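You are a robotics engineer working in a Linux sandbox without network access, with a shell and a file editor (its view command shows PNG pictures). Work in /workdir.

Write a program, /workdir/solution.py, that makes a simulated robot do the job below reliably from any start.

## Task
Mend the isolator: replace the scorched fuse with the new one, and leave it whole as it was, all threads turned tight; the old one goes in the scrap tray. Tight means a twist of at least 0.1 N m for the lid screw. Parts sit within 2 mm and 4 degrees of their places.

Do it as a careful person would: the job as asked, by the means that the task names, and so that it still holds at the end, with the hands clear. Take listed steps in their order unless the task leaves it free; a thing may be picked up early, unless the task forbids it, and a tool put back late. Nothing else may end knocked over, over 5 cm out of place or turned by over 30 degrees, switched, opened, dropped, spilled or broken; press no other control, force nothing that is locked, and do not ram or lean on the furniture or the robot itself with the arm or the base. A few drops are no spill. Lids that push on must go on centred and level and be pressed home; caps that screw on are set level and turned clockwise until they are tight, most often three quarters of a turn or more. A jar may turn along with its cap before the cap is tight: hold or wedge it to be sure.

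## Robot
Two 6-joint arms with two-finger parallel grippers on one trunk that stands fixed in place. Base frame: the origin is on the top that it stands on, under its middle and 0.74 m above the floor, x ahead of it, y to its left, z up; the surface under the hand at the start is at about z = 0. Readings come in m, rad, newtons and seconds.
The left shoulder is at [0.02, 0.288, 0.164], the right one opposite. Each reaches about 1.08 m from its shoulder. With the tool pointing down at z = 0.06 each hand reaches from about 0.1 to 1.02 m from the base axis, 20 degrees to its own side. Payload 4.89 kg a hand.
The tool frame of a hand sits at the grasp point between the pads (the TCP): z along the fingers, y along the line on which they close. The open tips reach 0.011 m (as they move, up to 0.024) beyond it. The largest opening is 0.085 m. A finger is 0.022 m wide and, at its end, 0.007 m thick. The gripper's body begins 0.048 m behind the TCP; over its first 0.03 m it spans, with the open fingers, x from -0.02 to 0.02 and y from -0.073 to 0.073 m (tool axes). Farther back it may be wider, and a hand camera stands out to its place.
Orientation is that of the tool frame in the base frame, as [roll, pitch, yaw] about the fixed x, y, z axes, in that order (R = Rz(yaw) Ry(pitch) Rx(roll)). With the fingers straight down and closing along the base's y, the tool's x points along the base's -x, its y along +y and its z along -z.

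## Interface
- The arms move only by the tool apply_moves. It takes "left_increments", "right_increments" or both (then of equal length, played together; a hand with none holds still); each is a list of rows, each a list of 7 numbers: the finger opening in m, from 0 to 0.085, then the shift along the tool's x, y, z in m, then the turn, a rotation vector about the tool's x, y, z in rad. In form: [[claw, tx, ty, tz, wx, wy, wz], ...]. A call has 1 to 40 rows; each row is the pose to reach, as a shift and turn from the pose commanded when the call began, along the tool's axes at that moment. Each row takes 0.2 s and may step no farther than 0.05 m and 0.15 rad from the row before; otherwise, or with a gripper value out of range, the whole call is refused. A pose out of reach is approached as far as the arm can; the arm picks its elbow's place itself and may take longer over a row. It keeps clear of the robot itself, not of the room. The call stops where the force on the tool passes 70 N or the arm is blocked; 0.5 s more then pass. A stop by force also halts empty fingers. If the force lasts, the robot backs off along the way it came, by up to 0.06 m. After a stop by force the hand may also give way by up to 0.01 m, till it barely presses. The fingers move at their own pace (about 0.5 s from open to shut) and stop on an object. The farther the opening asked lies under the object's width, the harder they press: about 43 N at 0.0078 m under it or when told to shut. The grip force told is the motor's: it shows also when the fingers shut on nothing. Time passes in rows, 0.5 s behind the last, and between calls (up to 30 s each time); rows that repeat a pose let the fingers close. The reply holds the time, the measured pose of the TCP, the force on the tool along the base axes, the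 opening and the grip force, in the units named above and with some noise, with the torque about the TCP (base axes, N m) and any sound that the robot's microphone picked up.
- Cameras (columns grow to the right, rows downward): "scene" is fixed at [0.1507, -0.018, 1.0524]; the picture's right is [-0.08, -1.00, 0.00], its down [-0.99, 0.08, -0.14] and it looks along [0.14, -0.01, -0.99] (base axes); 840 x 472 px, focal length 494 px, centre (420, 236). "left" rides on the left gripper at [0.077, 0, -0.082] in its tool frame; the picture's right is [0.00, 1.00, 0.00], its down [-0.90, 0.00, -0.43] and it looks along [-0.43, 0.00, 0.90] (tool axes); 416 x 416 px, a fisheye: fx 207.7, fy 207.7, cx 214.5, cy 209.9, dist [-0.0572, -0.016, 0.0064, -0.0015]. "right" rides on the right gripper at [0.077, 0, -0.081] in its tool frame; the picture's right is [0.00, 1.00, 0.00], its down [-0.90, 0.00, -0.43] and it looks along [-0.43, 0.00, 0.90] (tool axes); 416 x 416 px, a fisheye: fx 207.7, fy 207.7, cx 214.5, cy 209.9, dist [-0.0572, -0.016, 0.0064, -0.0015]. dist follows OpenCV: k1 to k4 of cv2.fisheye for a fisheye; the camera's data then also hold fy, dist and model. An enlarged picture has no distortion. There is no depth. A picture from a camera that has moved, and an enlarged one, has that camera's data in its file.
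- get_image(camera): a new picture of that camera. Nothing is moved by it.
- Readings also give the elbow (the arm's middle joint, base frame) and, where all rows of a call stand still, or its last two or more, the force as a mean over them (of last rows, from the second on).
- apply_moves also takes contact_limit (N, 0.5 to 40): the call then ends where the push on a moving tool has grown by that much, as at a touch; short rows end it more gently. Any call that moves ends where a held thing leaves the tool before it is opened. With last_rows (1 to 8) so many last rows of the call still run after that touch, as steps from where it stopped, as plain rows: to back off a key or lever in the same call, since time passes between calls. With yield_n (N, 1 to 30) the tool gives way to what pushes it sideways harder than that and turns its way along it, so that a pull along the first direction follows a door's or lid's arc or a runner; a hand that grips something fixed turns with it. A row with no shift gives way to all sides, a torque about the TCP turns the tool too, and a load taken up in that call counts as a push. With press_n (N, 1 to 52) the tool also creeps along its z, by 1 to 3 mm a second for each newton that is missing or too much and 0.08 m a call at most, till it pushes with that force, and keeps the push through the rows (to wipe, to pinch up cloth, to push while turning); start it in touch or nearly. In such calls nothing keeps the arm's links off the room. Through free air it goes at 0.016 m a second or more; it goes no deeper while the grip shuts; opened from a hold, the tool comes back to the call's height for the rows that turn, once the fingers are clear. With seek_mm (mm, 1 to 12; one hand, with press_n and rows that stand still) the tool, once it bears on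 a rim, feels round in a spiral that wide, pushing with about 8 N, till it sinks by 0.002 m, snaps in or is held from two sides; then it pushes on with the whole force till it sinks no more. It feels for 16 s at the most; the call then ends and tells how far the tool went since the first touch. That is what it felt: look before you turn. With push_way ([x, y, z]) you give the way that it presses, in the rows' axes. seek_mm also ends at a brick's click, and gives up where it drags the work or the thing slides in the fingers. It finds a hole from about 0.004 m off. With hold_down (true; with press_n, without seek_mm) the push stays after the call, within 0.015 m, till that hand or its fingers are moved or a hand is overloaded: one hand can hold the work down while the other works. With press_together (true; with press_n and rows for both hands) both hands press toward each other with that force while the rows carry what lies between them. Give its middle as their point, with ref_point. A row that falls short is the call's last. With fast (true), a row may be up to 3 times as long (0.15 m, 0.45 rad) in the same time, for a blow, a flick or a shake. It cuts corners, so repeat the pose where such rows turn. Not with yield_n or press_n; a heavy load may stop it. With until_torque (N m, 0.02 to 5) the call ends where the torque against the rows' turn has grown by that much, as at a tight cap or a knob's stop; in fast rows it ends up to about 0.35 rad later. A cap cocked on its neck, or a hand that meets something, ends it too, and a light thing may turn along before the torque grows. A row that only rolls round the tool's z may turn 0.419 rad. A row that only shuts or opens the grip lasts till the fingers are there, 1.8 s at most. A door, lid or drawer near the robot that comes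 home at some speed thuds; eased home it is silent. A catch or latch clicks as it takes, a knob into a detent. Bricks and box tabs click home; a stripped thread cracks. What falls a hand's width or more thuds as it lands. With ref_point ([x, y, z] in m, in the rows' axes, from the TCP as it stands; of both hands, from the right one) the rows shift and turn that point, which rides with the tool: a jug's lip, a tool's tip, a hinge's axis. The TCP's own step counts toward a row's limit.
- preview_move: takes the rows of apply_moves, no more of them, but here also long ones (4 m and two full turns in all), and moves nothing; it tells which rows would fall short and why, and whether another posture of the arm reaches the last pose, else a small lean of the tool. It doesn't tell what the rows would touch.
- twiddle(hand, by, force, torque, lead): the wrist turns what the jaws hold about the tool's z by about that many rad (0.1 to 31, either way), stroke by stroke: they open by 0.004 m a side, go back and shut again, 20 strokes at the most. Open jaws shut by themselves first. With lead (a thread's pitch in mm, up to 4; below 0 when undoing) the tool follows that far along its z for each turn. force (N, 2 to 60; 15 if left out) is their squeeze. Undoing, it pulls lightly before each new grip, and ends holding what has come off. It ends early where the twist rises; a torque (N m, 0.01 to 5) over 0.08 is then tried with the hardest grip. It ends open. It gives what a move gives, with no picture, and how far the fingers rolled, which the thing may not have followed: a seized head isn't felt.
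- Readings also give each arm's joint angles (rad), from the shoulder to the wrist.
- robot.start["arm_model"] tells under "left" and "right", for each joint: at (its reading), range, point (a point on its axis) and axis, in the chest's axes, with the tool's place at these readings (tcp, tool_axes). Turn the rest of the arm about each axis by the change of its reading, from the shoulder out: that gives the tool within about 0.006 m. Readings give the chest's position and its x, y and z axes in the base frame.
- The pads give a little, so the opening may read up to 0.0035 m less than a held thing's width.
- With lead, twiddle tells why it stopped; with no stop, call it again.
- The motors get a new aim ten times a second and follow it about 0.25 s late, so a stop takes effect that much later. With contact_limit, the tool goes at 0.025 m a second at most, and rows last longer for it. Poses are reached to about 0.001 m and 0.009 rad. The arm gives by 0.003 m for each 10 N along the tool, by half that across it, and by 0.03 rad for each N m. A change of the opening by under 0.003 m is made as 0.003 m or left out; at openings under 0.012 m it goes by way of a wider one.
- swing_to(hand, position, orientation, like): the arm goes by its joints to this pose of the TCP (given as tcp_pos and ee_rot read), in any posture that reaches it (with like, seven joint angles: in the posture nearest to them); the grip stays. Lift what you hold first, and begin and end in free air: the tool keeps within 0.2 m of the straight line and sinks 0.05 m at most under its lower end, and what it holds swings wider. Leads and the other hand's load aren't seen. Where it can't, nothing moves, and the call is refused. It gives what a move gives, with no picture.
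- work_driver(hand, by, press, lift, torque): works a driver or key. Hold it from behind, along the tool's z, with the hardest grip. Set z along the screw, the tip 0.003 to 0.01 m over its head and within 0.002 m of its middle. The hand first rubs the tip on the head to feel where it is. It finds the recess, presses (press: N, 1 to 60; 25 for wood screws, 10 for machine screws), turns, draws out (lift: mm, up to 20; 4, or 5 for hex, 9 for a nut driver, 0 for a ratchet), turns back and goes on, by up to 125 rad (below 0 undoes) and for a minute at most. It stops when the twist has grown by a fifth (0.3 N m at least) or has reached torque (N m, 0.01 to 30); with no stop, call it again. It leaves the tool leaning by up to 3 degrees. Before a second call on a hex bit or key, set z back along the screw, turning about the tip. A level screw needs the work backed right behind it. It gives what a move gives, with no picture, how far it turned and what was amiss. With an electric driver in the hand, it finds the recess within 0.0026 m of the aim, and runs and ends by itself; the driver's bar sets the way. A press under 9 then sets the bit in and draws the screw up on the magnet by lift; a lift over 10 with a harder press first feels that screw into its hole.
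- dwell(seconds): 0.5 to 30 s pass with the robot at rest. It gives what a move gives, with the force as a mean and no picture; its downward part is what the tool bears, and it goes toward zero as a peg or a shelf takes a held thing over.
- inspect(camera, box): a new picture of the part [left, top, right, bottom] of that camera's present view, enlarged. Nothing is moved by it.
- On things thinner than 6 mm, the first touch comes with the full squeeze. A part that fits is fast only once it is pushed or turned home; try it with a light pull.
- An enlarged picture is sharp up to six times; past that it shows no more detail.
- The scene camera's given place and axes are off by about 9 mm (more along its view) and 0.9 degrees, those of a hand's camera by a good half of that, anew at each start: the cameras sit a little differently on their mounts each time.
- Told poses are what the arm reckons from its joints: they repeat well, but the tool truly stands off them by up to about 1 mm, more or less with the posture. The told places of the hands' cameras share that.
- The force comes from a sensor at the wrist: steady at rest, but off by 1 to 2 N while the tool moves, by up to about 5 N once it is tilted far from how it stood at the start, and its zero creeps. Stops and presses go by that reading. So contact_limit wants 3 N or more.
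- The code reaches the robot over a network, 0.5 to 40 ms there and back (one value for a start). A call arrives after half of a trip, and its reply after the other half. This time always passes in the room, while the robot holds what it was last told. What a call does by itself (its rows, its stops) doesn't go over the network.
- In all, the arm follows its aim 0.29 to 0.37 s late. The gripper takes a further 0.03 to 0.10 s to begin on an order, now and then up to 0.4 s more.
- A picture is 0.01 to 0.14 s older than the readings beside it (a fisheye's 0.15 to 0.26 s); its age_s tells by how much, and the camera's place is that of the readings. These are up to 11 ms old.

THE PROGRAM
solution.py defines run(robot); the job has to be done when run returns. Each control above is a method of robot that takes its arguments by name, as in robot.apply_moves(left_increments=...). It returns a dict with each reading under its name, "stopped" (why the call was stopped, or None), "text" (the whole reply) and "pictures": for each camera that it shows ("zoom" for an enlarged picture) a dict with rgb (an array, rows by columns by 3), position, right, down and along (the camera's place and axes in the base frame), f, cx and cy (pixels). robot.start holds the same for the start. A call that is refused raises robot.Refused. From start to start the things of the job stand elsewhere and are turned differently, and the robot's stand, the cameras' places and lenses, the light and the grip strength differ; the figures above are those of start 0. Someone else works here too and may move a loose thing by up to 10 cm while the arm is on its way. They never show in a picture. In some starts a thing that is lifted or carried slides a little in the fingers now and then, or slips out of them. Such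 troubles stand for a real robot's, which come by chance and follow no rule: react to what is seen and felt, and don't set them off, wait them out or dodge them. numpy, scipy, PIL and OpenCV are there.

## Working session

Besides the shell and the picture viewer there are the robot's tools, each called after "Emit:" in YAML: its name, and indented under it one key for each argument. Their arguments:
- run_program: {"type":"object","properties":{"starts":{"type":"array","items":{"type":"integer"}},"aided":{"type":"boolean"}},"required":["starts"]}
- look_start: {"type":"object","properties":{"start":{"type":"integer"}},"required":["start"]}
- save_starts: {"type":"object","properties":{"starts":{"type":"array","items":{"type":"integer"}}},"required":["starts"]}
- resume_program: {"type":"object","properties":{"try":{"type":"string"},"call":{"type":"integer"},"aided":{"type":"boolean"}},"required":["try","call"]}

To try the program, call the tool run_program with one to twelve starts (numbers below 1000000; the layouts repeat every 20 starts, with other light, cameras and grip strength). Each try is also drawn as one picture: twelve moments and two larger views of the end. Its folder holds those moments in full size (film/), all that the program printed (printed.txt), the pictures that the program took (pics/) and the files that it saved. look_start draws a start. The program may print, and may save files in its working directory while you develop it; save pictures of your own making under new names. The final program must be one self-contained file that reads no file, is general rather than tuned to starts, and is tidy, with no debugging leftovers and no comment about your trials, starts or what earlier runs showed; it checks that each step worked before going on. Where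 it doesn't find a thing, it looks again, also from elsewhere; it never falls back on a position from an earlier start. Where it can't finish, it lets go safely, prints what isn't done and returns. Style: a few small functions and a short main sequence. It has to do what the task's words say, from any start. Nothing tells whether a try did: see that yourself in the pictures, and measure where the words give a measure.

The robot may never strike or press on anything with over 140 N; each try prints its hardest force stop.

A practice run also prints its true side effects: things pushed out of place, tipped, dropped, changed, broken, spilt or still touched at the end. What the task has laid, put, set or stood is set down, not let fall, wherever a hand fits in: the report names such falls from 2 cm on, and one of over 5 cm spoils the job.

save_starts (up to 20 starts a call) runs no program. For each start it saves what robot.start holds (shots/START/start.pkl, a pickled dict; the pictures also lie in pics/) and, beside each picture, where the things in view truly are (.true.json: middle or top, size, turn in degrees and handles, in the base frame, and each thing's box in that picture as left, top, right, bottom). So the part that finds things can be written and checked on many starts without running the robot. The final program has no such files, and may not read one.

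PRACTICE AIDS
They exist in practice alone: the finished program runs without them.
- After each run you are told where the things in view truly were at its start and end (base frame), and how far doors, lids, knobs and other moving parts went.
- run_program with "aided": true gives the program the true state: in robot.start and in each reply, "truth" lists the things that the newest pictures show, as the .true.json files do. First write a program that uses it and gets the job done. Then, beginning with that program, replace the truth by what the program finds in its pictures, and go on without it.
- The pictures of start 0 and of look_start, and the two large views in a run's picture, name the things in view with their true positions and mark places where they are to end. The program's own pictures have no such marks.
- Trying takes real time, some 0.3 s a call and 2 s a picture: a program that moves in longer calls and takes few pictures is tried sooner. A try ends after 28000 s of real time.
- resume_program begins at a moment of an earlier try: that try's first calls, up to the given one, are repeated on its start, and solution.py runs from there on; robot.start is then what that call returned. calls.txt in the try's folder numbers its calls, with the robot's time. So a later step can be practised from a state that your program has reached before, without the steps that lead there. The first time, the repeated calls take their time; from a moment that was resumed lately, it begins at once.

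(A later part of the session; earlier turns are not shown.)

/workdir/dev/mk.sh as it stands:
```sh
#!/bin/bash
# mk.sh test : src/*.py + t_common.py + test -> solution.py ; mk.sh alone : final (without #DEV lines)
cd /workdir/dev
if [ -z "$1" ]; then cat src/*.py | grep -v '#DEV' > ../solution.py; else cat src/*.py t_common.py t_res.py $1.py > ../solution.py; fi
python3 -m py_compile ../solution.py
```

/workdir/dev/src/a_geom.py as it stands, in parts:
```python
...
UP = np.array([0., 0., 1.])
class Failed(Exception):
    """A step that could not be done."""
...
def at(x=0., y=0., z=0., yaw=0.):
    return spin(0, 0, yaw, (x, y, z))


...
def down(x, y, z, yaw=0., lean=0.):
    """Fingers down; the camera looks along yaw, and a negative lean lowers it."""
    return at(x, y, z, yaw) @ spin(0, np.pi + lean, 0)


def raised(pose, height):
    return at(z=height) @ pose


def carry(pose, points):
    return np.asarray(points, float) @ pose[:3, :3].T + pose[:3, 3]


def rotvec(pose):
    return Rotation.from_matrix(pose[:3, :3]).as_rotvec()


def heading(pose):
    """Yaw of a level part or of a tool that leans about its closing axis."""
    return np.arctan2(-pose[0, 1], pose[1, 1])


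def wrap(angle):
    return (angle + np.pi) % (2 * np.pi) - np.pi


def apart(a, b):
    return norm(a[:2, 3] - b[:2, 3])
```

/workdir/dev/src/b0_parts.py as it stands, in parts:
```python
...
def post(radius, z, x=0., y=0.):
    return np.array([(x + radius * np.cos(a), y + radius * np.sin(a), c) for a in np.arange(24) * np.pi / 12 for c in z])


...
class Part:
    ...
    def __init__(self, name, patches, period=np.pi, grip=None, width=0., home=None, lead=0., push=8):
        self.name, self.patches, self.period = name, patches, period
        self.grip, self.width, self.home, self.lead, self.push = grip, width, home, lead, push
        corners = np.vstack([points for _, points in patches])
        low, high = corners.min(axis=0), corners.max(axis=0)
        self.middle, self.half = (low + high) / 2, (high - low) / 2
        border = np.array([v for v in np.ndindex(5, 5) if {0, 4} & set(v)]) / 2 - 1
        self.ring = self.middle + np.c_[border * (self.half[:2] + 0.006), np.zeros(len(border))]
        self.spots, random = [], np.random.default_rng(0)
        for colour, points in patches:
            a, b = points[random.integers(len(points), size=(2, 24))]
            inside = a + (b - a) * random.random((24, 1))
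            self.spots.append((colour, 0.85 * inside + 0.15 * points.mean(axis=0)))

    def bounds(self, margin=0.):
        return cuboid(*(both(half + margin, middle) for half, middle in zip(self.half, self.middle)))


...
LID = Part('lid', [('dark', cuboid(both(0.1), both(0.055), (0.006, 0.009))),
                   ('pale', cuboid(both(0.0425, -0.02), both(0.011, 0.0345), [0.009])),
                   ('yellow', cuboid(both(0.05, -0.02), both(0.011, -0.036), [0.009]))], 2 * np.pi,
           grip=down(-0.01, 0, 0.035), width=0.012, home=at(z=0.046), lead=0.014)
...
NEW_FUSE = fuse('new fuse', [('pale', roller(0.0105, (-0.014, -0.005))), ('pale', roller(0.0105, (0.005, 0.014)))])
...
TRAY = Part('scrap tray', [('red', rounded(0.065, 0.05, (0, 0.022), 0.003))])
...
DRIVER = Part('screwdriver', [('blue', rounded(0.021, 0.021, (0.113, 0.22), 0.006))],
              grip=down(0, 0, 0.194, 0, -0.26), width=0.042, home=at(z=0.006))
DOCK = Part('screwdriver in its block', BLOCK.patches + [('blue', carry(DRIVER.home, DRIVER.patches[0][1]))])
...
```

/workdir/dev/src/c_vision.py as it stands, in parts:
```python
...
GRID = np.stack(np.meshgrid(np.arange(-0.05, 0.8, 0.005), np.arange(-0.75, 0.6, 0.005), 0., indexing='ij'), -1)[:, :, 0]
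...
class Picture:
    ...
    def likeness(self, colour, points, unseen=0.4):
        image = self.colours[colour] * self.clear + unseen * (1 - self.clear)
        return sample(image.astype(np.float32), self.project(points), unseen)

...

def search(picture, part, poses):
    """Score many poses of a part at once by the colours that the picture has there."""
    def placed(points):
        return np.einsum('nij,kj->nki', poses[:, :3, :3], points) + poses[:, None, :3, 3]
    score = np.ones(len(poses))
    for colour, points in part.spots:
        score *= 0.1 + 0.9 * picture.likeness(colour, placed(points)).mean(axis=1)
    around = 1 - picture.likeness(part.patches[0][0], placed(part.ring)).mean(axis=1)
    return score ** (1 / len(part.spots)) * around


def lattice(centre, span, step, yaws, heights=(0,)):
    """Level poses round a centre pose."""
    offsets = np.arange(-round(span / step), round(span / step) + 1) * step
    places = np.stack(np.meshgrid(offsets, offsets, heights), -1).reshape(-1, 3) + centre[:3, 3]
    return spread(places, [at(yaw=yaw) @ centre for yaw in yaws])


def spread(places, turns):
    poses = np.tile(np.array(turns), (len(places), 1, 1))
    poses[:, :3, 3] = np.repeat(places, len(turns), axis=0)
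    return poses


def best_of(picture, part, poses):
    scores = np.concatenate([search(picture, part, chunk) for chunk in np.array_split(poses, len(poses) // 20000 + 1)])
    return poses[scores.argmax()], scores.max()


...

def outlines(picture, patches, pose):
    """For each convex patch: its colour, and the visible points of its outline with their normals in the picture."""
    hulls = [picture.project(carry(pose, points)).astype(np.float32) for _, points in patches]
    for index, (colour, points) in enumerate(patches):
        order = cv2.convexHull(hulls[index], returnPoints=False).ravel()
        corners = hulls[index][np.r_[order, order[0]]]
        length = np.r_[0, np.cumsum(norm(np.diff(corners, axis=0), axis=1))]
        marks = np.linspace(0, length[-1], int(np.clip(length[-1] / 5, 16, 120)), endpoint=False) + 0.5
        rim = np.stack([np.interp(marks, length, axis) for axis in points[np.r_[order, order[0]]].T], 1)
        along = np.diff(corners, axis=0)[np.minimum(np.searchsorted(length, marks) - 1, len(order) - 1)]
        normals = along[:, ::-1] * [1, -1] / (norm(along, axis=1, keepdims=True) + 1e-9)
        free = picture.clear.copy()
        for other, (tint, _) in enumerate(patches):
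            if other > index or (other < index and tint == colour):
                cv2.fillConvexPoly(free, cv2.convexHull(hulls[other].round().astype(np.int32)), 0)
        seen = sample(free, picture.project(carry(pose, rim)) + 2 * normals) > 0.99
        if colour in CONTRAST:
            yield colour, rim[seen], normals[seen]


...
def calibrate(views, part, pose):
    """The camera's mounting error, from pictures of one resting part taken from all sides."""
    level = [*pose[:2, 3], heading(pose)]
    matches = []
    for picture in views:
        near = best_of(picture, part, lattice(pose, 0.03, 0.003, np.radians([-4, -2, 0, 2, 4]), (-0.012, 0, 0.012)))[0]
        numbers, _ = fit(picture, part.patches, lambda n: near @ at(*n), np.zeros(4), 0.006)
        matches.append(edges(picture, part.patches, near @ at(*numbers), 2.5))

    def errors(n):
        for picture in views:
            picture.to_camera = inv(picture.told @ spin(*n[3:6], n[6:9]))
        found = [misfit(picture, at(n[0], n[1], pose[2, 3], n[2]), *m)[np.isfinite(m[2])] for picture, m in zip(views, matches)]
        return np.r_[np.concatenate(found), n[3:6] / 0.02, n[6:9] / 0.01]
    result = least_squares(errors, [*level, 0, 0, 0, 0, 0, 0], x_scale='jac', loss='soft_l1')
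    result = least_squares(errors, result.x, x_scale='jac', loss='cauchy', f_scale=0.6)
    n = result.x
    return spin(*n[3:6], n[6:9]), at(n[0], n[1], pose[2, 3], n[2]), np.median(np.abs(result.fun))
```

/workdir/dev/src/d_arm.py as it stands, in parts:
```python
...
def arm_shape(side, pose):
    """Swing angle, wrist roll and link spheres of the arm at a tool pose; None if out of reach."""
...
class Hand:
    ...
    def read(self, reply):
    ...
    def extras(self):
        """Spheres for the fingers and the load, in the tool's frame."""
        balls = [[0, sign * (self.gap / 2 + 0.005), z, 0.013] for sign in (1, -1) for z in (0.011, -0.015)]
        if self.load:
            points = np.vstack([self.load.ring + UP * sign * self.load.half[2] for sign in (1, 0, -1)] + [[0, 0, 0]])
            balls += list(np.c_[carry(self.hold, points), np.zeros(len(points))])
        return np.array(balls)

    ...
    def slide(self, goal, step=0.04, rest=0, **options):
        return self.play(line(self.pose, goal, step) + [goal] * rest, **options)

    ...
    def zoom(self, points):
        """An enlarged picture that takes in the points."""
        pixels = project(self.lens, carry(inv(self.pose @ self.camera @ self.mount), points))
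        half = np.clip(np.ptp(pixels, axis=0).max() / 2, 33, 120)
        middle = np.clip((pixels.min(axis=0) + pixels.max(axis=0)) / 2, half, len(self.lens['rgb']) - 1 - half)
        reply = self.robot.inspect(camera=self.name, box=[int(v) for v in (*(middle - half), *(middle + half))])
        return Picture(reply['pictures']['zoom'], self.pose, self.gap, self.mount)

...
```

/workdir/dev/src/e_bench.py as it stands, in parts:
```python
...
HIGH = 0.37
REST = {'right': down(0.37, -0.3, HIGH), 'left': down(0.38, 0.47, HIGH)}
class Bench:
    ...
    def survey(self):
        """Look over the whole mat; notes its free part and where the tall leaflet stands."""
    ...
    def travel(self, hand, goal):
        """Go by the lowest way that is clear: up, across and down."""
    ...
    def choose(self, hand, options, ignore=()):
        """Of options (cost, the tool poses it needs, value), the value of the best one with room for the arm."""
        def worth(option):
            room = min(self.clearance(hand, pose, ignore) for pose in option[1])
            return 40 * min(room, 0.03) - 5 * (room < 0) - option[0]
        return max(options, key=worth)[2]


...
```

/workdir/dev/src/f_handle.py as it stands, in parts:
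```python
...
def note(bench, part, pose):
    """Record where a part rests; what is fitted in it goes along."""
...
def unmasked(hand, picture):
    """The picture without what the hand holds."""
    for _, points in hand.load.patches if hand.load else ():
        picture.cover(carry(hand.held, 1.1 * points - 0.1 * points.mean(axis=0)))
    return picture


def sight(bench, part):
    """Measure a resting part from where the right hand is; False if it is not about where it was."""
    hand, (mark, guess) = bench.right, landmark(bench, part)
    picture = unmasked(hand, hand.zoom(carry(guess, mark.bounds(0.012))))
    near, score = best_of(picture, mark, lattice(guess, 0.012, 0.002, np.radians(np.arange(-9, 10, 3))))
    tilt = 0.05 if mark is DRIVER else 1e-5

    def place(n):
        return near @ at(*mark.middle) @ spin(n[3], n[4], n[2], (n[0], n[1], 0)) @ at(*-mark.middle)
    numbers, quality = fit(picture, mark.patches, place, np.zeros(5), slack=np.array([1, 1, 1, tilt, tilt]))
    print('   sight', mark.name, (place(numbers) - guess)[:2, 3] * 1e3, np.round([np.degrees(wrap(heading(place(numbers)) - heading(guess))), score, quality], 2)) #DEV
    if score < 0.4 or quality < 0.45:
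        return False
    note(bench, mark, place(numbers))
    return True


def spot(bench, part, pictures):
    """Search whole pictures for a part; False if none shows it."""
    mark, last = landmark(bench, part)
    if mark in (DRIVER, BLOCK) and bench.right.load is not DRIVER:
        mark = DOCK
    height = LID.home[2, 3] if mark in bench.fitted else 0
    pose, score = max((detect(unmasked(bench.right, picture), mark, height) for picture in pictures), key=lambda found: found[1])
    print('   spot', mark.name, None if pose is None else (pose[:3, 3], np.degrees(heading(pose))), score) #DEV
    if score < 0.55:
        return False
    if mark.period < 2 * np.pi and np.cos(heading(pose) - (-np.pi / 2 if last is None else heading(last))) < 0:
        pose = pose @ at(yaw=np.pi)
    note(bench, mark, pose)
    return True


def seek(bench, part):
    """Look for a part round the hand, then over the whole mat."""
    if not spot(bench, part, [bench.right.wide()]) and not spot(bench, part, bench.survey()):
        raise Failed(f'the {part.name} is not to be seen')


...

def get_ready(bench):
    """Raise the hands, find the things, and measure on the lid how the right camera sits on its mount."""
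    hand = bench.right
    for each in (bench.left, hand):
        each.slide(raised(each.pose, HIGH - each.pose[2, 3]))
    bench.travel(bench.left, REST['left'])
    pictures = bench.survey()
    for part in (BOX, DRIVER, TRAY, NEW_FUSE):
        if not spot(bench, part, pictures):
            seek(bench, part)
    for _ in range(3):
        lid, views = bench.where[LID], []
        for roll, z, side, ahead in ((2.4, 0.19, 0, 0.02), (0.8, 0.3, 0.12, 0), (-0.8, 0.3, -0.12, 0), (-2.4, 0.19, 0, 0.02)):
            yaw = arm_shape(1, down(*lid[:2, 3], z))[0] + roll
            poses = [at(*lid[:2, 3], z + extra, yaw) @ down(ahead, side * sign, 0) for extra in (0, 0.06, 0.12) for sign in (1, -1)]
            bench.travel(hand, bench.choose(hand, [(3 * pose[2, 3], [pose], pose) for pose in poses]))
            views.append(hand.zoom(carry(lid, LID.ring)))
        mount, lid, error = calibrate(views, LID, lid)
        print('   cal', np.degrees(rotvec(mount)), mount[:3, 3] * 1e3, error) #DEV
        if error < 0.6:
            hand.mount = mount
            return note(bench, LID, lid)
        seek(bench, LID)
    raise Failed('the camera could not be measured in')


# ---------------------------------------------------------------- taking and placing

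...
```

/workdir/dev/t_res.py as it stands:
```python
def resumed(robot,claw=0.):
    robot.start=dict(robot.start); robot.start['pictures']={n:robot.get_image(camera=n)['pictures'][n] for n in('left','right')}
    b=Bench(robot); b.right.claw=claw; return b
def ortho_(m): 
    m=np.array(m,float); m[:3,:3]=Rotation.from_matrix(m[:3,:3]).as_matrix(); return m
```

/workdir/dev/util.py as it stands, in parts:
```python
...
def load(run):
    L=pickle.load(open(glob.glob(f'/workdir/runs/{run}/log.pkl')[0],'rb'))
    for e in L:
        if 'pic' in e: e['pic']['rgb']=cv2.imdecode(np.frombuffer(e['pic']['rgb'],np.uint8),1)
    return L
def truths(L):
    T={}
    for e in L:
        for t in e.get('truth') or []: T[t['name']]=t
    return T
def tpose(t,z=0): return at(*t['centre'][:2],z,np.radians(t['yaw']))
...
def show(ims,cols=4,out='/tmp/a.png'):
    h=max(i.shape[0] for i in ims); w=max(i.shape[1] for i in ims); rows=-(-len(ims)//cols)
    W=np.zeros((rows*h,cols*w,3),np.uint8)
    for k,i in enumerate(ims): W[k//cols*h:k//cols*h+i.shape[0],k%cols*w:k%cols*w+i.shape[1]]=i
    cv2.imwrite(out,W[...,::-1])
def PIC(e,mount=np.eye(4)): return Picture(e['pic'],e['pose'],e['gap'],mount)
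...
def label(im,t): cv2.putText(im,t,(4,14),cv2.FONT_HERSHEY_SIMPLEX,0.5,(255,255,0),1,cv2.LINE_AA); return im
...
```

View /tmp/a.png

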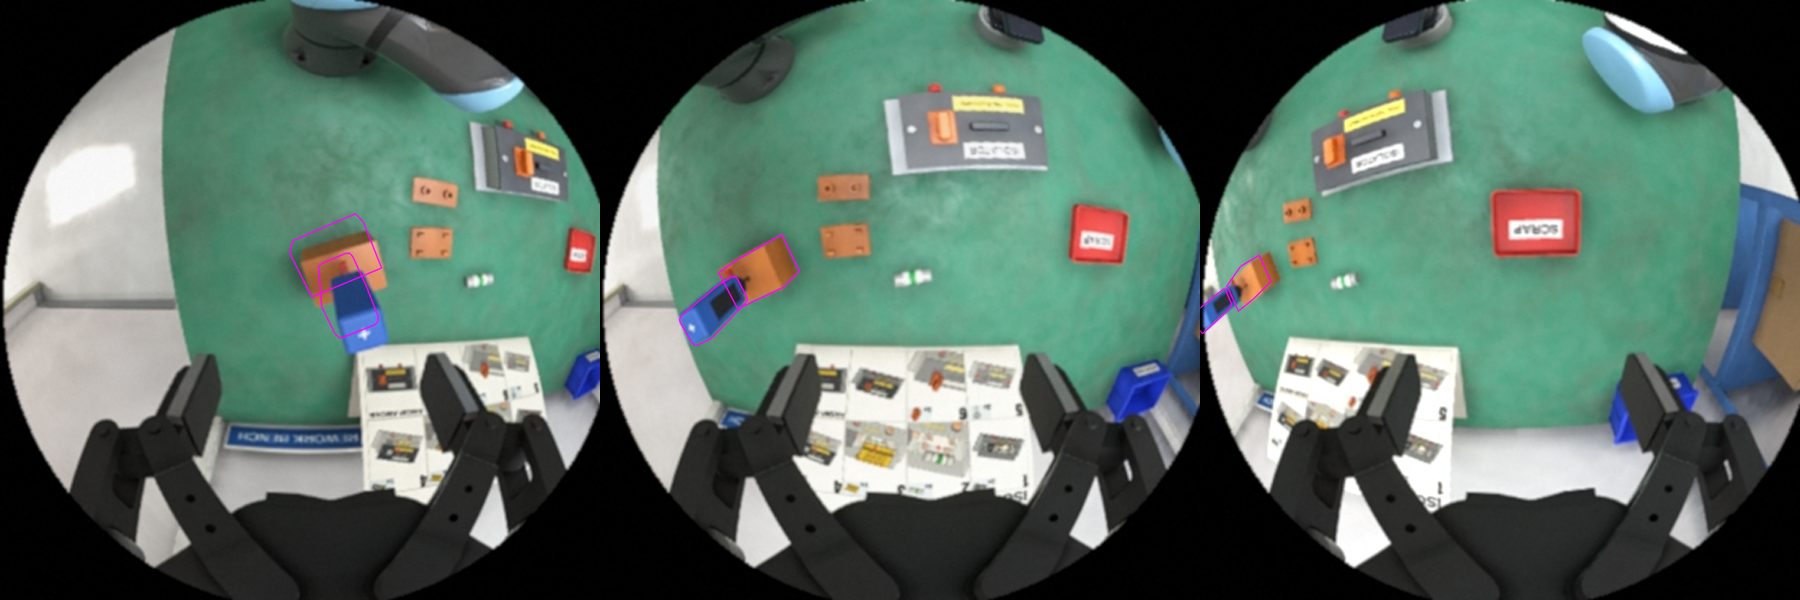

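```bash
cd /workdir/dev; python3 - <<'EOF'
p='src/c_vision.py'; s=open(p).read()
a=s.index('def search('); b=s.index('def lattice(')
s=s[:a]+'''def search(picture, part, poses):
    """Score many poses of a part at once: its colours have to be where it is, and to end round its outline."""
    def placed(points):
        return points @ poses[:, :3, :3].transpose(0, 2, 1) + poses[:, None, :3, 3]
    score = np.ones(len(poses))
    for colour, points in part.spots:
        score *= 0.1 + 0.9 * picture.likeness(colour, placed(points)).mean(axis=1)
    ring = placed(part.ring)
    far = ((ring - ring.mean(axis=1, keepdims=True)) * (ring - picture.told[:3, 3]))[..., :2].sum(axis=2) > 0
    ring[..., 2] += np.where(far, part.rise, -part.rise)
    return score ** (1 / len(part.spots)) * (1 - picture.likeness(part.patches[0][0], ring).mean(axis=1))


'''+s[b:]
a=s.index('def best_of('); b=s.index('def outlines(')
s=s[:a]+'''def best_of(pictures, part, poses):
    """The pose that suits the pictures best, and its best score in any one of them."""
    chunks = np.array_split(poses, len(poses) // 20000 + 1)
    scores = np.array([np.concatenate([search(picture, part, chunk) for chunk in chunks]) for picture in pictures])
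    best = (scores.mean(axis=0) + scores.max(axis=0)).argmax()
    return poses[best], scores[:, best].max()


def detect(pictures, part, height):
    """The likeliest level pose of a part anywhere on the mat, and its score."""
    colour, points = part.patches[-1]
    key, circle, found = points.mean(axis=0), post(1, [0])[::2], []
    for picture in pictures:
        places = GRID.reshape(-1, 3) + UP * (height + key[2])
        places = places[picture.likeness(colour, places[:, None] + 0.002 * circle, 0).mean(axis=1) > 0.4]
        places = places[picture.likeness('green', places[:, None] + (norm(part.half[:2]) + 0.03) * circle).mean(axis=1) > 0.3]
        if len(places):
            poses = spread(places, [at(yaw=yaw) for yaw in np.arange(0, part.period, np.pi / 24)]) @ at(*-key)
            found.append(lattice(best_of([picture], part, poses)[0], 0.008, 0.002, np.radians(np.arange(-6, 7, 2))))
    return best_of(pictures, part, np.concatenate(found)) if found else (None, 0.)


'''+s[b:]
s=s.replace("best_of(picture, part, lattice(pose, 0.03","best_of([picture], part, lattice(pose, 0.03")
open(p,'w').write(s)
p='src/b0_parts.py'; s=open(p).read()
s=s.replace('''        self.ring = self.middle + np.c_[border * (self.half[:2] + 0.006), np.zeros(len(border))]
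''','''        self.rise = np.ptp(patches[0][1][:, 2]) / 2
        self.ring = np.c_[border * (self.half[:2] + 0.006), np.full(len(border), low[2] + self.rise)]
''')
open(p,'w').write(s)
p='src/f_handle.py'; s=open(p).read()
s=s.replace("best_of(picture, mark,","best_of([picture], mark,")
s=s.replace("max((detect(unmasked(bench.right, picture), mark, height) for picture in pictures), key=lambda found: found[1])","detect([unmasked(bench.right, picture) for picture in pictures], mark, height)")
open(p,'w').write(s)
p='src/d_arm.py'; s=open(p).read()
s=s.replace("np.vstack([self.load.ring + UP * sign * self.load.half[2] for sign in (1, 0, -1)] + [[0, 0, 0]])","np.vstack([self.load.ring, self.load.bounds(), [0, 0, 0]])")
open(p,'w').write(s)
EOF
python3 - <<'EOF'
exec(open('/workdir/dev/util.py').read())
import time,json
for r in ['025_start0']+[f'020_start{k}' for k in (1,6,7,12,14,16,19)]:
    L=load(r); P=[PIC(e) for e in L[:3]]; T=truths(L); out=[]
    for part,h,n in ((DOCK,0,'electric cross screwdriver'),(LID,0.046,'isolator lid'),(NEW_FUSE,0,'new fuse'),(TRAY,0,'scrap tray')):
        t=time.time(); pose,sc=detect(P,part,h); tp=tpose(T[n])
        out.append(f"{part.name[:8]} {apart(pose,tp)*1e3:.0f}mm {np.degrees(wrap(2*(heading(pose)-heading(tp)))/2):.0f}° {sc:.2f} {time.time()-t:.1f}s")
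    print(r,' | '.join(out))
EOF
```

```text
025_start0 screwdri 6mm -2° 0.95 0.5s | lid 5mm -1° 0.79 0.3s | new fuse 3mm -3° 0.89 1.4s | scrap tr 4mm 0° 0.95 0.3s
020_start1 screwdri 7mm -2° 0.94 0.4s | lid 11mm 3° 0.83 0.3s | new fuse 3mm -1° 0.89 1.3s | scrap tr 12mm 2° 0.96 0.2s
020_start6 screwdri 15mm -1° 0.91 0.5s | lid 11mm -1° 0.74 0.3s | new fuse 15mm -3° 0.94 1.1s | scrap tr 15mm -2° 0.96 0.3s
020_start7 screwdri 2mm -1° 0.92 0.4s | lid 5mm -2° 0.91 0.3s | new fuse 2mm -2° 0.89 1.4s | scrap tr 9mm 2° 0.96 0.3s
020_start12 screwdri 6mm 2° 0.89 0.4s | lid 7mm -1° 0.80 0.4s | new fuse 8mm 2° 0.82 1.5s | scrap tr 8mm -3° 0.96 0.3s
020_start14 screwdri 10mm -1° 0.92 0.4s | lid 7mm -2° 0.85 0.3s | new fuse 9mm -2° 0.86 1.3s | scrap tr 14mm 2° 0.94 0.3s
020_start16 screwdri 4mm -2° 0.95 0.4s | lid 8mm 2° 0.87 0.3s | new fuse 6mm -1° 0.86 1.4s | scrap tr 9mm -1° 0.96 0.3s
020_start19 screwdri 6mm -7° 0.87 0.4s | lid 3mm 0° 0.81 0.3s | new fuse 8mm -3° 0.84 1.4s | scrap tr 7mm -1° 0.96 0.3s
```

```bash
cd /workdir/dev; python3 - <<'EOF'
p='src/f_handle.py'; s=open(p).read()
a=s.index('def get_ready('); b=s.index('# ---------------------------------------------------------------- taking')
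s=s[:a]+'''def measure_camera(bench):
    """Find how the right camera sits on its mount, from four sides of the lid."""
    hand = bench.right
    for _ in range(3):
        spot(bench, LID, bench.survey()) or seek(bench, LID)
        lid, views = bench.where[LID], []
        for roll, z, side, ahead in ((2.4, 0.19, 0, 0.02), (0.8, 0.3, 0.12, 0), (-0.8, 0.3, -0.12, 0), (-2.4, 0.19, 0, 0.02)):
            yaw = arm_shape(1, down(*lid[:2, 3], z))[0] + roll
            poses = [at(*lid[:2, 3], z + extra, yaw) @ down(ahead, side * sign, 0) for extra in (0, 0.06, 0.12) for sign in (1, -1)]
            bench.travel(hand, bench.choose(hand, [(3 * pose[2, 3], [pose], pose) for pose in poses]))
            views.append(hand.zoom(carry(lid, LID.ring)))
        mount, lid, error = calibrate(views, LID, lid)
        print('   cal', np.degrees(rotvec(mount)), mount[:3, 3] * 1e3, error) #DEV
        if error < 0.6:
            hand.mount = mount
            return note(bench, LID, lid)
    raise Failed('the camera could not be measured in')


def get_ready(bench):
    for hand in (bench.left, bench.right):
        hand.slide(raised(hand.pose, HIGH - hand.pose[2, 3]))
    bench.travel(bench.left, REST['left'])
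    measure_camera(bench)
    pictures = bench.survey()
    for part in (DRIVER, TRAY, NEW_FUSE):
        spot(bench, part, pictures) or seek(bench, part)


'''+s[b:]
s=s.replace("        spot(bench, LID, bench.survey()) or seek(bench, LID)\n","        pictures = bench.survey()\n        for part in (LID, DRIVER):\n            spot(bench, part, pictures) or seek(bench, part)\n")
open(p,'w').write(s)
EOF
./mk.sh t5
```

```text
(no output)
```

Emit:
run_program:
  starts: [0]
  aided: true

```text
start 0: the program ran to its end; ended at 407 s after 263 calls; force stops 0; side effects: none; picture: runs/026_start0/film.png
truly, at the start (base frame, m): isolator middle [0.219, -0.066, 0.026], turned -84.0 degrees; isolator lid middle [0.225, -0.065, 0.059], turned -84.0 degrees; new fuse middle [0.46, -0.15, 0.011], turned -80.0 degrees; lid screw middle [0.216, 0.023, 0.049], turned -84.0 degrees; lid screw middle [0.235, -0.152, 0.049], turned -84.0 degrees; orange service plug middle [0.231, -0.113, 0.057], turned -84.0 degrees; scrap top [0.37, 0.185, 0.004], turned -88.0 degrees; electric cross screwdriver middle [0.434, -0.406, 0.159], turned -72.0 degrees; way bar (green end pushed in: it drives in; red: o middle [0.429, -0.407, 0.108], slid to 0.005 (shut -0.005, open 0.005); leaflet middle [0.692, -0.159, 0.133], turned -90.0 degrees; electric cross screwdriver shaft middle [0.435, -0.406, 0.055], turned to -0.0 degrees (shut 0.0, open 360.0); tool block middle [0.435, -0.405, 0.035], turned -72.0 degrees; fuse rest middle [0.4, -0.255, 0.009], turned -87.0 degrees; scrap tray middle [0.37, 0.185, 0.011], turned -88.0 degrees; screw stand middle [0.315, -0.255, 0.009], turned -92.0 degrees
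truly, at the end (base frame, m): isolator middle [0.219, -0.066, 0.026], turned -84.0 degrees; yellow fuse guard middle [0.222, -0.036, 0.037], turned -84.0 degrees; isolator lid middle [0.51, 0.071, 0.013], turned -118.0 degrees; new fuse middle [0.222, -0.035, 0.027], turned -84.0 degrees; lid screw middle [0.551, 0.149, 0.011], turned -152.0 degrees; lid screw middle [0.469, -0.006, 0.011], turned 151.0 degrees; orange service plug middle [0.371, -0.069, 0.027], turned -84.0 degrees; scorched fuse middle [0.37, 0.184, 0.015], turned -88.0 degrees; scrap top [0.37, 0.185, 0.004], turned -88.0 degrees; screw stand middle [0.315, -0.255, 0.009], turned -92.0 degrees; fuse rest middle [0.4, -0.255, 0.009], turned -87.0 degrees; scrap tray middle [0.37, 0.185, 0.011], turned -88.0 degrees; electric cross screwdriver middle [0.435, -0.409, 0.159], turned -72.0 degrees; way bar (green end pushed in: it drives in; red: o middle [0.44, -0.407, 0.109], slid to -0.005 (shut -0.005, open 0.005); electric cross screwdriver shaft middle [0.435, -0.408, 0.055], turned to 11492.1 degrees (shut 0.0, open 360.0); tool block middle [0.435, -0.407, 0.035], turned -72.0 degrees
truly, parts that move: way bar (green end pushed in: it drives in; red: o slides from -5 (shut) to 5 (open) mm: 5 at the start, -5 to 5 on the way, -5 at the end; electric cross screwdriver shaft turns from 0 (shut) to 360 (open) degrees: -0 at the start, -0 to 11492.1 on the way, 11492.1 at the end
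float64(0.27)]
   settled [ 0.0242  0.1629 15.9833]
   [224 t358] stopped in row 6 (right hand): CONTACT; the commanded pose now lies on the row's line, as far along as the tool got
   touched [-0.0452 -0.04    5.6762] [-0.3  0.4 -2.5]
   pressed [-0.1513  0.4151  4.3781] [-2.2 -3.1  7.6]
   [226 t362] heard: snap
   pushed [ 0.002   1.4435 -3.5177] [-9.  -6.7 44.7]
== put the guard back 228 366
   sight isolator [-0.3232  0.1743] [0.02 0.68 0.94]
   sight guard [-0.3295  1.8351] [-0.03  1.    0.71]
grasp        [238 t380] r p[0.2093 0.1518 0.0258] F[-0.8 -0.9  0.7] M[ 0.02 -0.17 -0.01] gap 0.044
   gauge guard [-1.6514  1.0773 -7.6789 -0.2906  0.0168  0.1295] [np.float64(0.79), np.float64(0.66)]
   gauge guard [-0.221   0.1176  8.7255  0.7808 -1.4154 -0.216 ] [np.float64(0.78), np.float64(0.68)]
   settled [ 0.1257  0.1624 15.7923]
   [245 t388] stopped in row 6 (right hand): CONTACT; the commanded pose now lies on the row's line, as far along as the tool got
   touched [0.2257 0.7624 5.9923] [-1.8  0.4 -0.2]
   pressed [0.3348 2.2264 1.8045] [-1.8  6.   1.4]
== put the lid back 248 394
   sight isolator [  33.8156 -309.8479] [-0.15  0.73  0.  ]
   spot isolator (array([ 0.192, -0.132,  0.   ]), np.float64(5.5)) 0.6943374376743544
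   sight isolator [-199.5544  -25.3509] [1.55 0.65 0.  ]
   spot isolator (array([ 0.2  , -0.125,  0.   ]), np.float64(5.5)) 0.6394928109700474
   sight isolator [-13.8456  -1.5801] [0.51 0.66 0.27]
   spot isolator (array([ 0.2  , -0.128,  0.   ]), np.float64(7.499999999999999)) 0.6498657722906177
   sight isolator [-5.0422  1.2955] [-1.37  0.64  0.16]
   spot isolator (array([ 0.2  , -0.109,  0.   ]), np.float64(2.0)) 0.6249037128261127
   sight isolator [-221.6997  -18.9049] [1.13 0.6  0.  ]
   spot isolator (array([ 0.218, -0.063,  0.   ]), np.float64(97.49999999999997)) 0.7368720840470887
Traceback (most recent call last):
  File "solution.py", line 1024, in run
    try: main(SPY)
         ~~~~^^^^^
  File "solution.py", line 1035, in main
    print('==',name,SPY.n,round(SPY.t)); tag(name); step(b,*args)
                                                    ~~~~^^^^^^^^^
  File "solution.py", line 856, in install
    visit(bench, BOX, lambda box: raised(box @ best_grip(bench, LID, box), 0.14))
    ~~~~~^^^^^^^^^^^^^^^^^^^^^^^^^^^^^^^^^^^^^^^^^^^^^^^^^^^^^^^^^^^^^^^^^^^^^^^^
  File "solution.py", line 664, in visit
    raise Failed(f'the {part.name} is not to be made out')
<run_path>.Failed: the isolator is not to be made out
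```

```bash
cd /workdir; sed -e 's/np.float64//g' -e 's/; the commanded pose now.*//' runs/026_start0/printed.txt | cut -c1-150 | head -125
```

```text
== find the things 0 0
   spot lid (array([ 0.2213, -0.0621,  0.046 ]), (-84.50000000000001)) 0.7916541426558921
   spot screwdriver in its block (array([ 0.433, -0.401,  0.   ]), (107.0)) 0.950943453674039
   cal [-0.1079  0.1339 -0.1669] [-4.0026  0.1712  0.7627] 0.3277774271165299
   spot screwdriver in its block (array([ 0.435, -0.403,  0.   ]), (109.0)) 0.9514710610048417
   spot scrap tray (array([0.366, 0.178, 0.   ]), (91.99999999999999)) 0.9603088844577563
   spot new fuse (array([ 0.4592, -0.1524,  0.    ]), (97.49999999999997)) 0.9254172460869698
== pull the plug 24 50
   sight lid [0.1088 0.4012] [-0.09  0.79  0.83]
grasp        [32 t66] r p[ 0.2304 -0.1128  0.0883] F[-1.   0.7  0.1] M[-0.1  -0.11  0.01] gap 0.016
   gauge plug [-0.4036  1.4002 39.9148  0.6895 -1.171  -0.2583] [(0.99), (0.73)]
   [34 t68] stopped in row 3 (right hand): CONTACT
   [39 t79] stopped in row 7 (left hand): CONTACT
hold touch   [39 t79] l p[ 0.2212 -0.0237  0.0979] F[0.7 0.1 0.4] M[-0.04  0.06 -0.08] gap 0.0
    [-0.0048  0.0898  3.0919]
   [41 t84] heard: pop
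   gauge plug [-2.3424  1.0829 57.5191  0.6882 -1.7909  0.0779] [(0.77), (0.97)]
   settled [ 0.1553 -0.0485 14.2194]
   [51 t101] stopped in row 7 (right hand): CONTACT
   touched [ 0.3025 -0.1241 -1.1848] [0.  0.8 1. ]
== undo the lid screws 53 104
   sight screwdriver [ 0.2035 -3.8696] [-0.82  0.93  0.93]
grasp        [61 t118] r p[ 0.4333 -0.4067  0.2007] F[-0.8  0.4  0.6] M[-0.03 -0.15  0.  ] gap 0.042
   gauge screwdriver [ 0.1374  1.5025 14.4266  0.3178 -0.0988 -0.2776] [(1.0), (1.0)]
   gauge screwdriver [ 0.0492  0.8898  2.4696 -0.5361  0.6806  0.2562] [(1.0), (1.0)]
   [71 t144] heard: click
bar          [71 t144] l p[ 0.2777 -0.0953  0.2347] F[ 0.8  0.  -1. ] M[-0.09  0.03 -0.11] gap 0.0848
   sight lid [ 0.5178 -2.3517] [0.11 0.72 0.62]
   gauge screwdriver [ 0.3078  0.1256 -6.4048  0.9978 -0.4877 -0.2793] [(1.0), (1.0)]
   [80 t159] stopped in row 6 (right hand): CONTACT
   lid touch [ 0.2332  0.1991 -1.331 ]
   tip [0.9518 0.7405 0.0055] 0.8666666666666667
   sight lid [-0.2268  2.0362] [-0.12  0.67  0.77]
   [86 t164] stopped in row 5 (right hand): CONTACT
   touch [0.1468 0.6374 2.1018]
   run [0.1561 0.3641 2.5014] [-1.3  1.2  8.7] [-0.23  0.12 -0.12]
   run [0.0178 0.5666 4.5022] [-1.7  1.  11. ] [-0.31  0.13 -0.11]
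   run [0.8944 0.6617 5.8014] [-1.7  1.   6.6] [-0.17 -0.02 -0.1 ]
   run [0.5561 0.4641 5.7014] [-1.1  0.8  6.6] [-0.15  0.03 -0.09]
   run [1.0944 0.9617 5.6014] [-1.4  1.   9.4] [-0.18  0.11 -0.1 ]
   sight lid [0.4431 0.3841] [0.03 0.84 0.83]
   gauge screwdriver [ 0.4329  0.9944  9.1601  0.1103  0.0119 -0.0655] [(1.0), (1.0)]
   [97 t178] stopped in row 6 (right hand): CONTACT
   lid touch [ 0.8162 -0.9666 -1.0464]
   tip [0.4233 0.771  0.0002] 0.9
   sight lid [-1.1522  7.8377] [-0.16  0.87  0.62]
   touch [ 0.8542 -0.5029 -0.0031]
   run [ 0.4001  0.2748 -0.005 ] [-0.9  0.3  8.4] [-0.11  0.11 -0.04]
   run [0.9251 0.7553 0.0958] [-0.5  0.7  6.1] [-0.12  0.02 -0.05]
   run [0.7251 0.8553 0.0958] [0.  0.3 5.5] [-0.03  0.07 -0.03]
   run [0.9251 0.7553 0.0958] [-0.6 -0.2  5.6] [ 0.04 -0.01 -0.04]
   run [1.0114 0.8116 0.1992] [-0.1  0.2  5.6] [-0.03 -0.05 -0.05]
   run [0.8208 0.6953 0.197 ] [-0.7  0.7  5.9] [ 0.   -0.01 -0.06]
   run [1.325  0.6559 0.1958] [-0.5  0.4  6. ] [-0.08  0.02 -0.05]
   run [1.7208 0.4953 0.197 ] [-0.6  0.5  5.6] [ 0.    0.   -0.05]
   run [1.3208 0.4953 0.197 ] [-0.2  0.9  6. ] [-0.05  0.06 -0.06]
   run [ 1.2208  0.5953 -0.003 ] [-1.   1.2  5.4] [-0.06 -0.06 -0.09]
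   run [ 0.9521  0.5668 -0.0029] [-0.2  0.9  5.5] [-0.12  0.02 -0.07]
   run [ 0.925   0.6559 -0.0042] [0.2 1.1 5.2] [-0.13  0.06 -0.06]
   run [1.3208 0.6953 0.097 ] [-0.1  1.   7.5] [-0.09  0.06 -0.06]
   sight lid [ 0.6527 -7.4957] [0.07 0.91 0.89]
   gauge screwdriver [0.2031 1.0478 6.8111 0.1684 0.11   0.072 ] [(1.0), (1.0)]
   [122 t208] stopped in row 6 (right hand): CONTACT
   lid touch [ 0.3724  1.0232 -0.8507]
   tip [1.0083 1.3023 0.014 ] 0.8666666666666667
   sight lid [  9.0053 -80.4218] [0.03 0.87 0.26]
   [128 t214] stopped in row 5 (right hand): CONTACT
   touch [ 0.2532 -0.2534  1.5987]
   run [ 0.0891 -0.0593  2.4985] [-1.1 -0.4  9.9] [-0.16  0.09 -0.07]
   run [-0.1084 -0.0295  4.3991] [-1.1 -0.6  9.3] [-0.17  0.09 -0.08]
   run [ 0.284  -0.019   5.3977] [-0.6  0.1  5.9] [-0.14  0.02 -0.07]
   run [ 0.4532 -0.2534  5.3987] [-0.9 -0.4  6. ] [-0.15  0.02 -0.07]
   run [ 0.4532 -0.1534  5.3987] [-0.8 -0.2  8.2] [-0.21  0.04 -0.08]
   sight tool block [ 0.7337 -6.6529] [-0.93  0.84  0.79]
   stow [-0.48    1.8611  7.3013] [-1.6  0.8 -3.2]
== take the lid off 144 239
   sight lid [-0.2008 -0.6262] [0.08 0.79 0.94]
grasp        [153 t255] r p[ 0.2267 -0.075   0.0808] F[-0.9 -0.2 -0.6] M[-0.02 -0.16 -0.01] gap 0.012
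   gauge lid [ 0.0195  0.2912 -0.1632  0.5883 -0.6378 -0.1541] [(0.98), (0.98)]
   gauge lid [ 0.2412  0.1872  0.2061 -0.509   0.6417  0.1473] [(1.0), (1.0)]
   settled [ 0.4238 -0.2379 14.5834]
   [163 t269] stopped in row 7 (right hand): CONTACT
   touched [0.3317 0.5125 0.0695] [-1.  -0.2 -1.2]
== take the guard off 165 272
   sight isolator [ 0.0643 -0.5233] [-0.07  0.69  0.94]
grasp        [171 t282] r p[ 0.223  -0.0356  0.0562] F[-0.8 -0.9 -0.1] M[ 0.12 -0.13  0.  ] gap 0.044
   gauge guard [ 0.2051  1.332  -7.4355  1.2457 -1.6861 -0.4765] [(0.64), (0.62)]
   gauge guard [ 0.5664 -0.0378 -3.0796 -0.1195  0.6759 -0.052 ] [(0.75), (0.72)]
   settled [ 0.9171  0.3093 13.808 ]
   [181 t296] stopped in row 6 (right hand): CONTACT
   touched [-0.0829  0.2093 -0.892 ] [-0.6 -0.1  0.6]
== put the scorched fuse in the scrap tray 183 299
   sight isolator [-0.0506  2.487 ] [-0.02  0.64  0.59]
   [191 t310] heard: pop
grasp        [191 t310] r p[ 0.2224 -0.0331  0.0433] F[-0.6 -0.7 -0.4] M[ 0.06 -0.11 -0.01] gap 0.0212
   gauge scorched fuse [0. 0. 0. 0. 0. 0.] [0.0, 0.0]
   sight scrap tray [ 0. -2.] [0.  0.8 0. ]
   spot scrap tray (array([0.367, 0.176, 0.   ]), (93.49999999999999)) 0.8486874734461303
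   sight scrap tray [  16.3645 -236.6408] [-0.86  0.8   0.  ]
   spot scrap tray (array([0.371, 0.177, 0.   ]), (99.49999999999999)) 0.8467363258050753
   sight scrap tray [-0.3238  7.0113] [-7.41  0.82  0.75]
   gauge scorched fuse [ 1.4242  1.9091 44.7652  0.0906 -3.26   -0.0985] [(0.58), (0.58)]
   settled [-0.1606  0.0507 14.132 ]
   [206 t331] stopped in row 7 (right hand): CONTACT
   touched [-0.0586  0.0932 -0.6653] [-0.4  0.1  1.1]
== press the new fuse in 208 334
   sight isolator [-0.0858 -2.599 ] [0.21 0.67 0.93]
   sight new fuse [0.6231 1.7217] [2.77 0.91 0.6 ]
grasp        [218 t350] r p[ 0.4598 -0.1506  0.0266] F[-0.4 -0.9  0.1] M[ 0.12 -0.07 -0.01] gap 0.0216
   gauge new fuse [-0.6284  1.1648 47.4187 -0.1416 -1.4082  0.1598] [(0.66), (0.58)]
   gauge new fuse [  0.6648  -0.3854 -12.4857  -0.1836  -0.2401   0.1537] [(0.26), (0.27)]
   settled [ 0.0242  0.1629 15.9833]
   [224 t358] stopped in row 6 (right hand): CONTACT
   touched [-0.0452 -0.04    5.6762] [-0.3  0.4 -2.5]
   pressed [-0.1513  0.4151  4.3781] [-2.2 -3.1  7.6]
   [226 t362] heard: snap
   pushed [ 0.002   1.4435 -3.5177] [-9.  -6.7 44.7]
== put the guard back 228 366
   sight isolator [-0.3232  0.1743] [0.02 0.68 0.94]
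   sight guard [-0.3295  1.8351] [-0.03  1.    0.71]
grasp        [238 t380] r p[0.2093 0.1518 0.0258] F[-0.8 -0.9  0.7] M[ 0.02 -0.17 -0.01] gap 0.044
   gauge guard [-1.6514  1.0773 -7.6789 -0.2906  0.0168  0.1295] [(0.79), (0.66)]
   gauge guard [-0.221   0.1176  8.7255  0.7808 -1.4154 -0.216 ] [(0.78), (0.68)]
   settled [ 0.1257  0.1624 15.7923]
   [245 t388] stopped in row 6 (right hand): CONTACT
```

```bash
cd /workdir/dev; python3 - <<'EOF'
exec(open('util.py').read())
L=load('026_start0')
ims=[label(cv2.resize(e['pic']['rgb'],(250,250)),f"{i} {e['tag'][:20]}") for i,e in enumerate(L) if 9<i<58]
show(ims,8)
EOF
```

```text
(no output)
```

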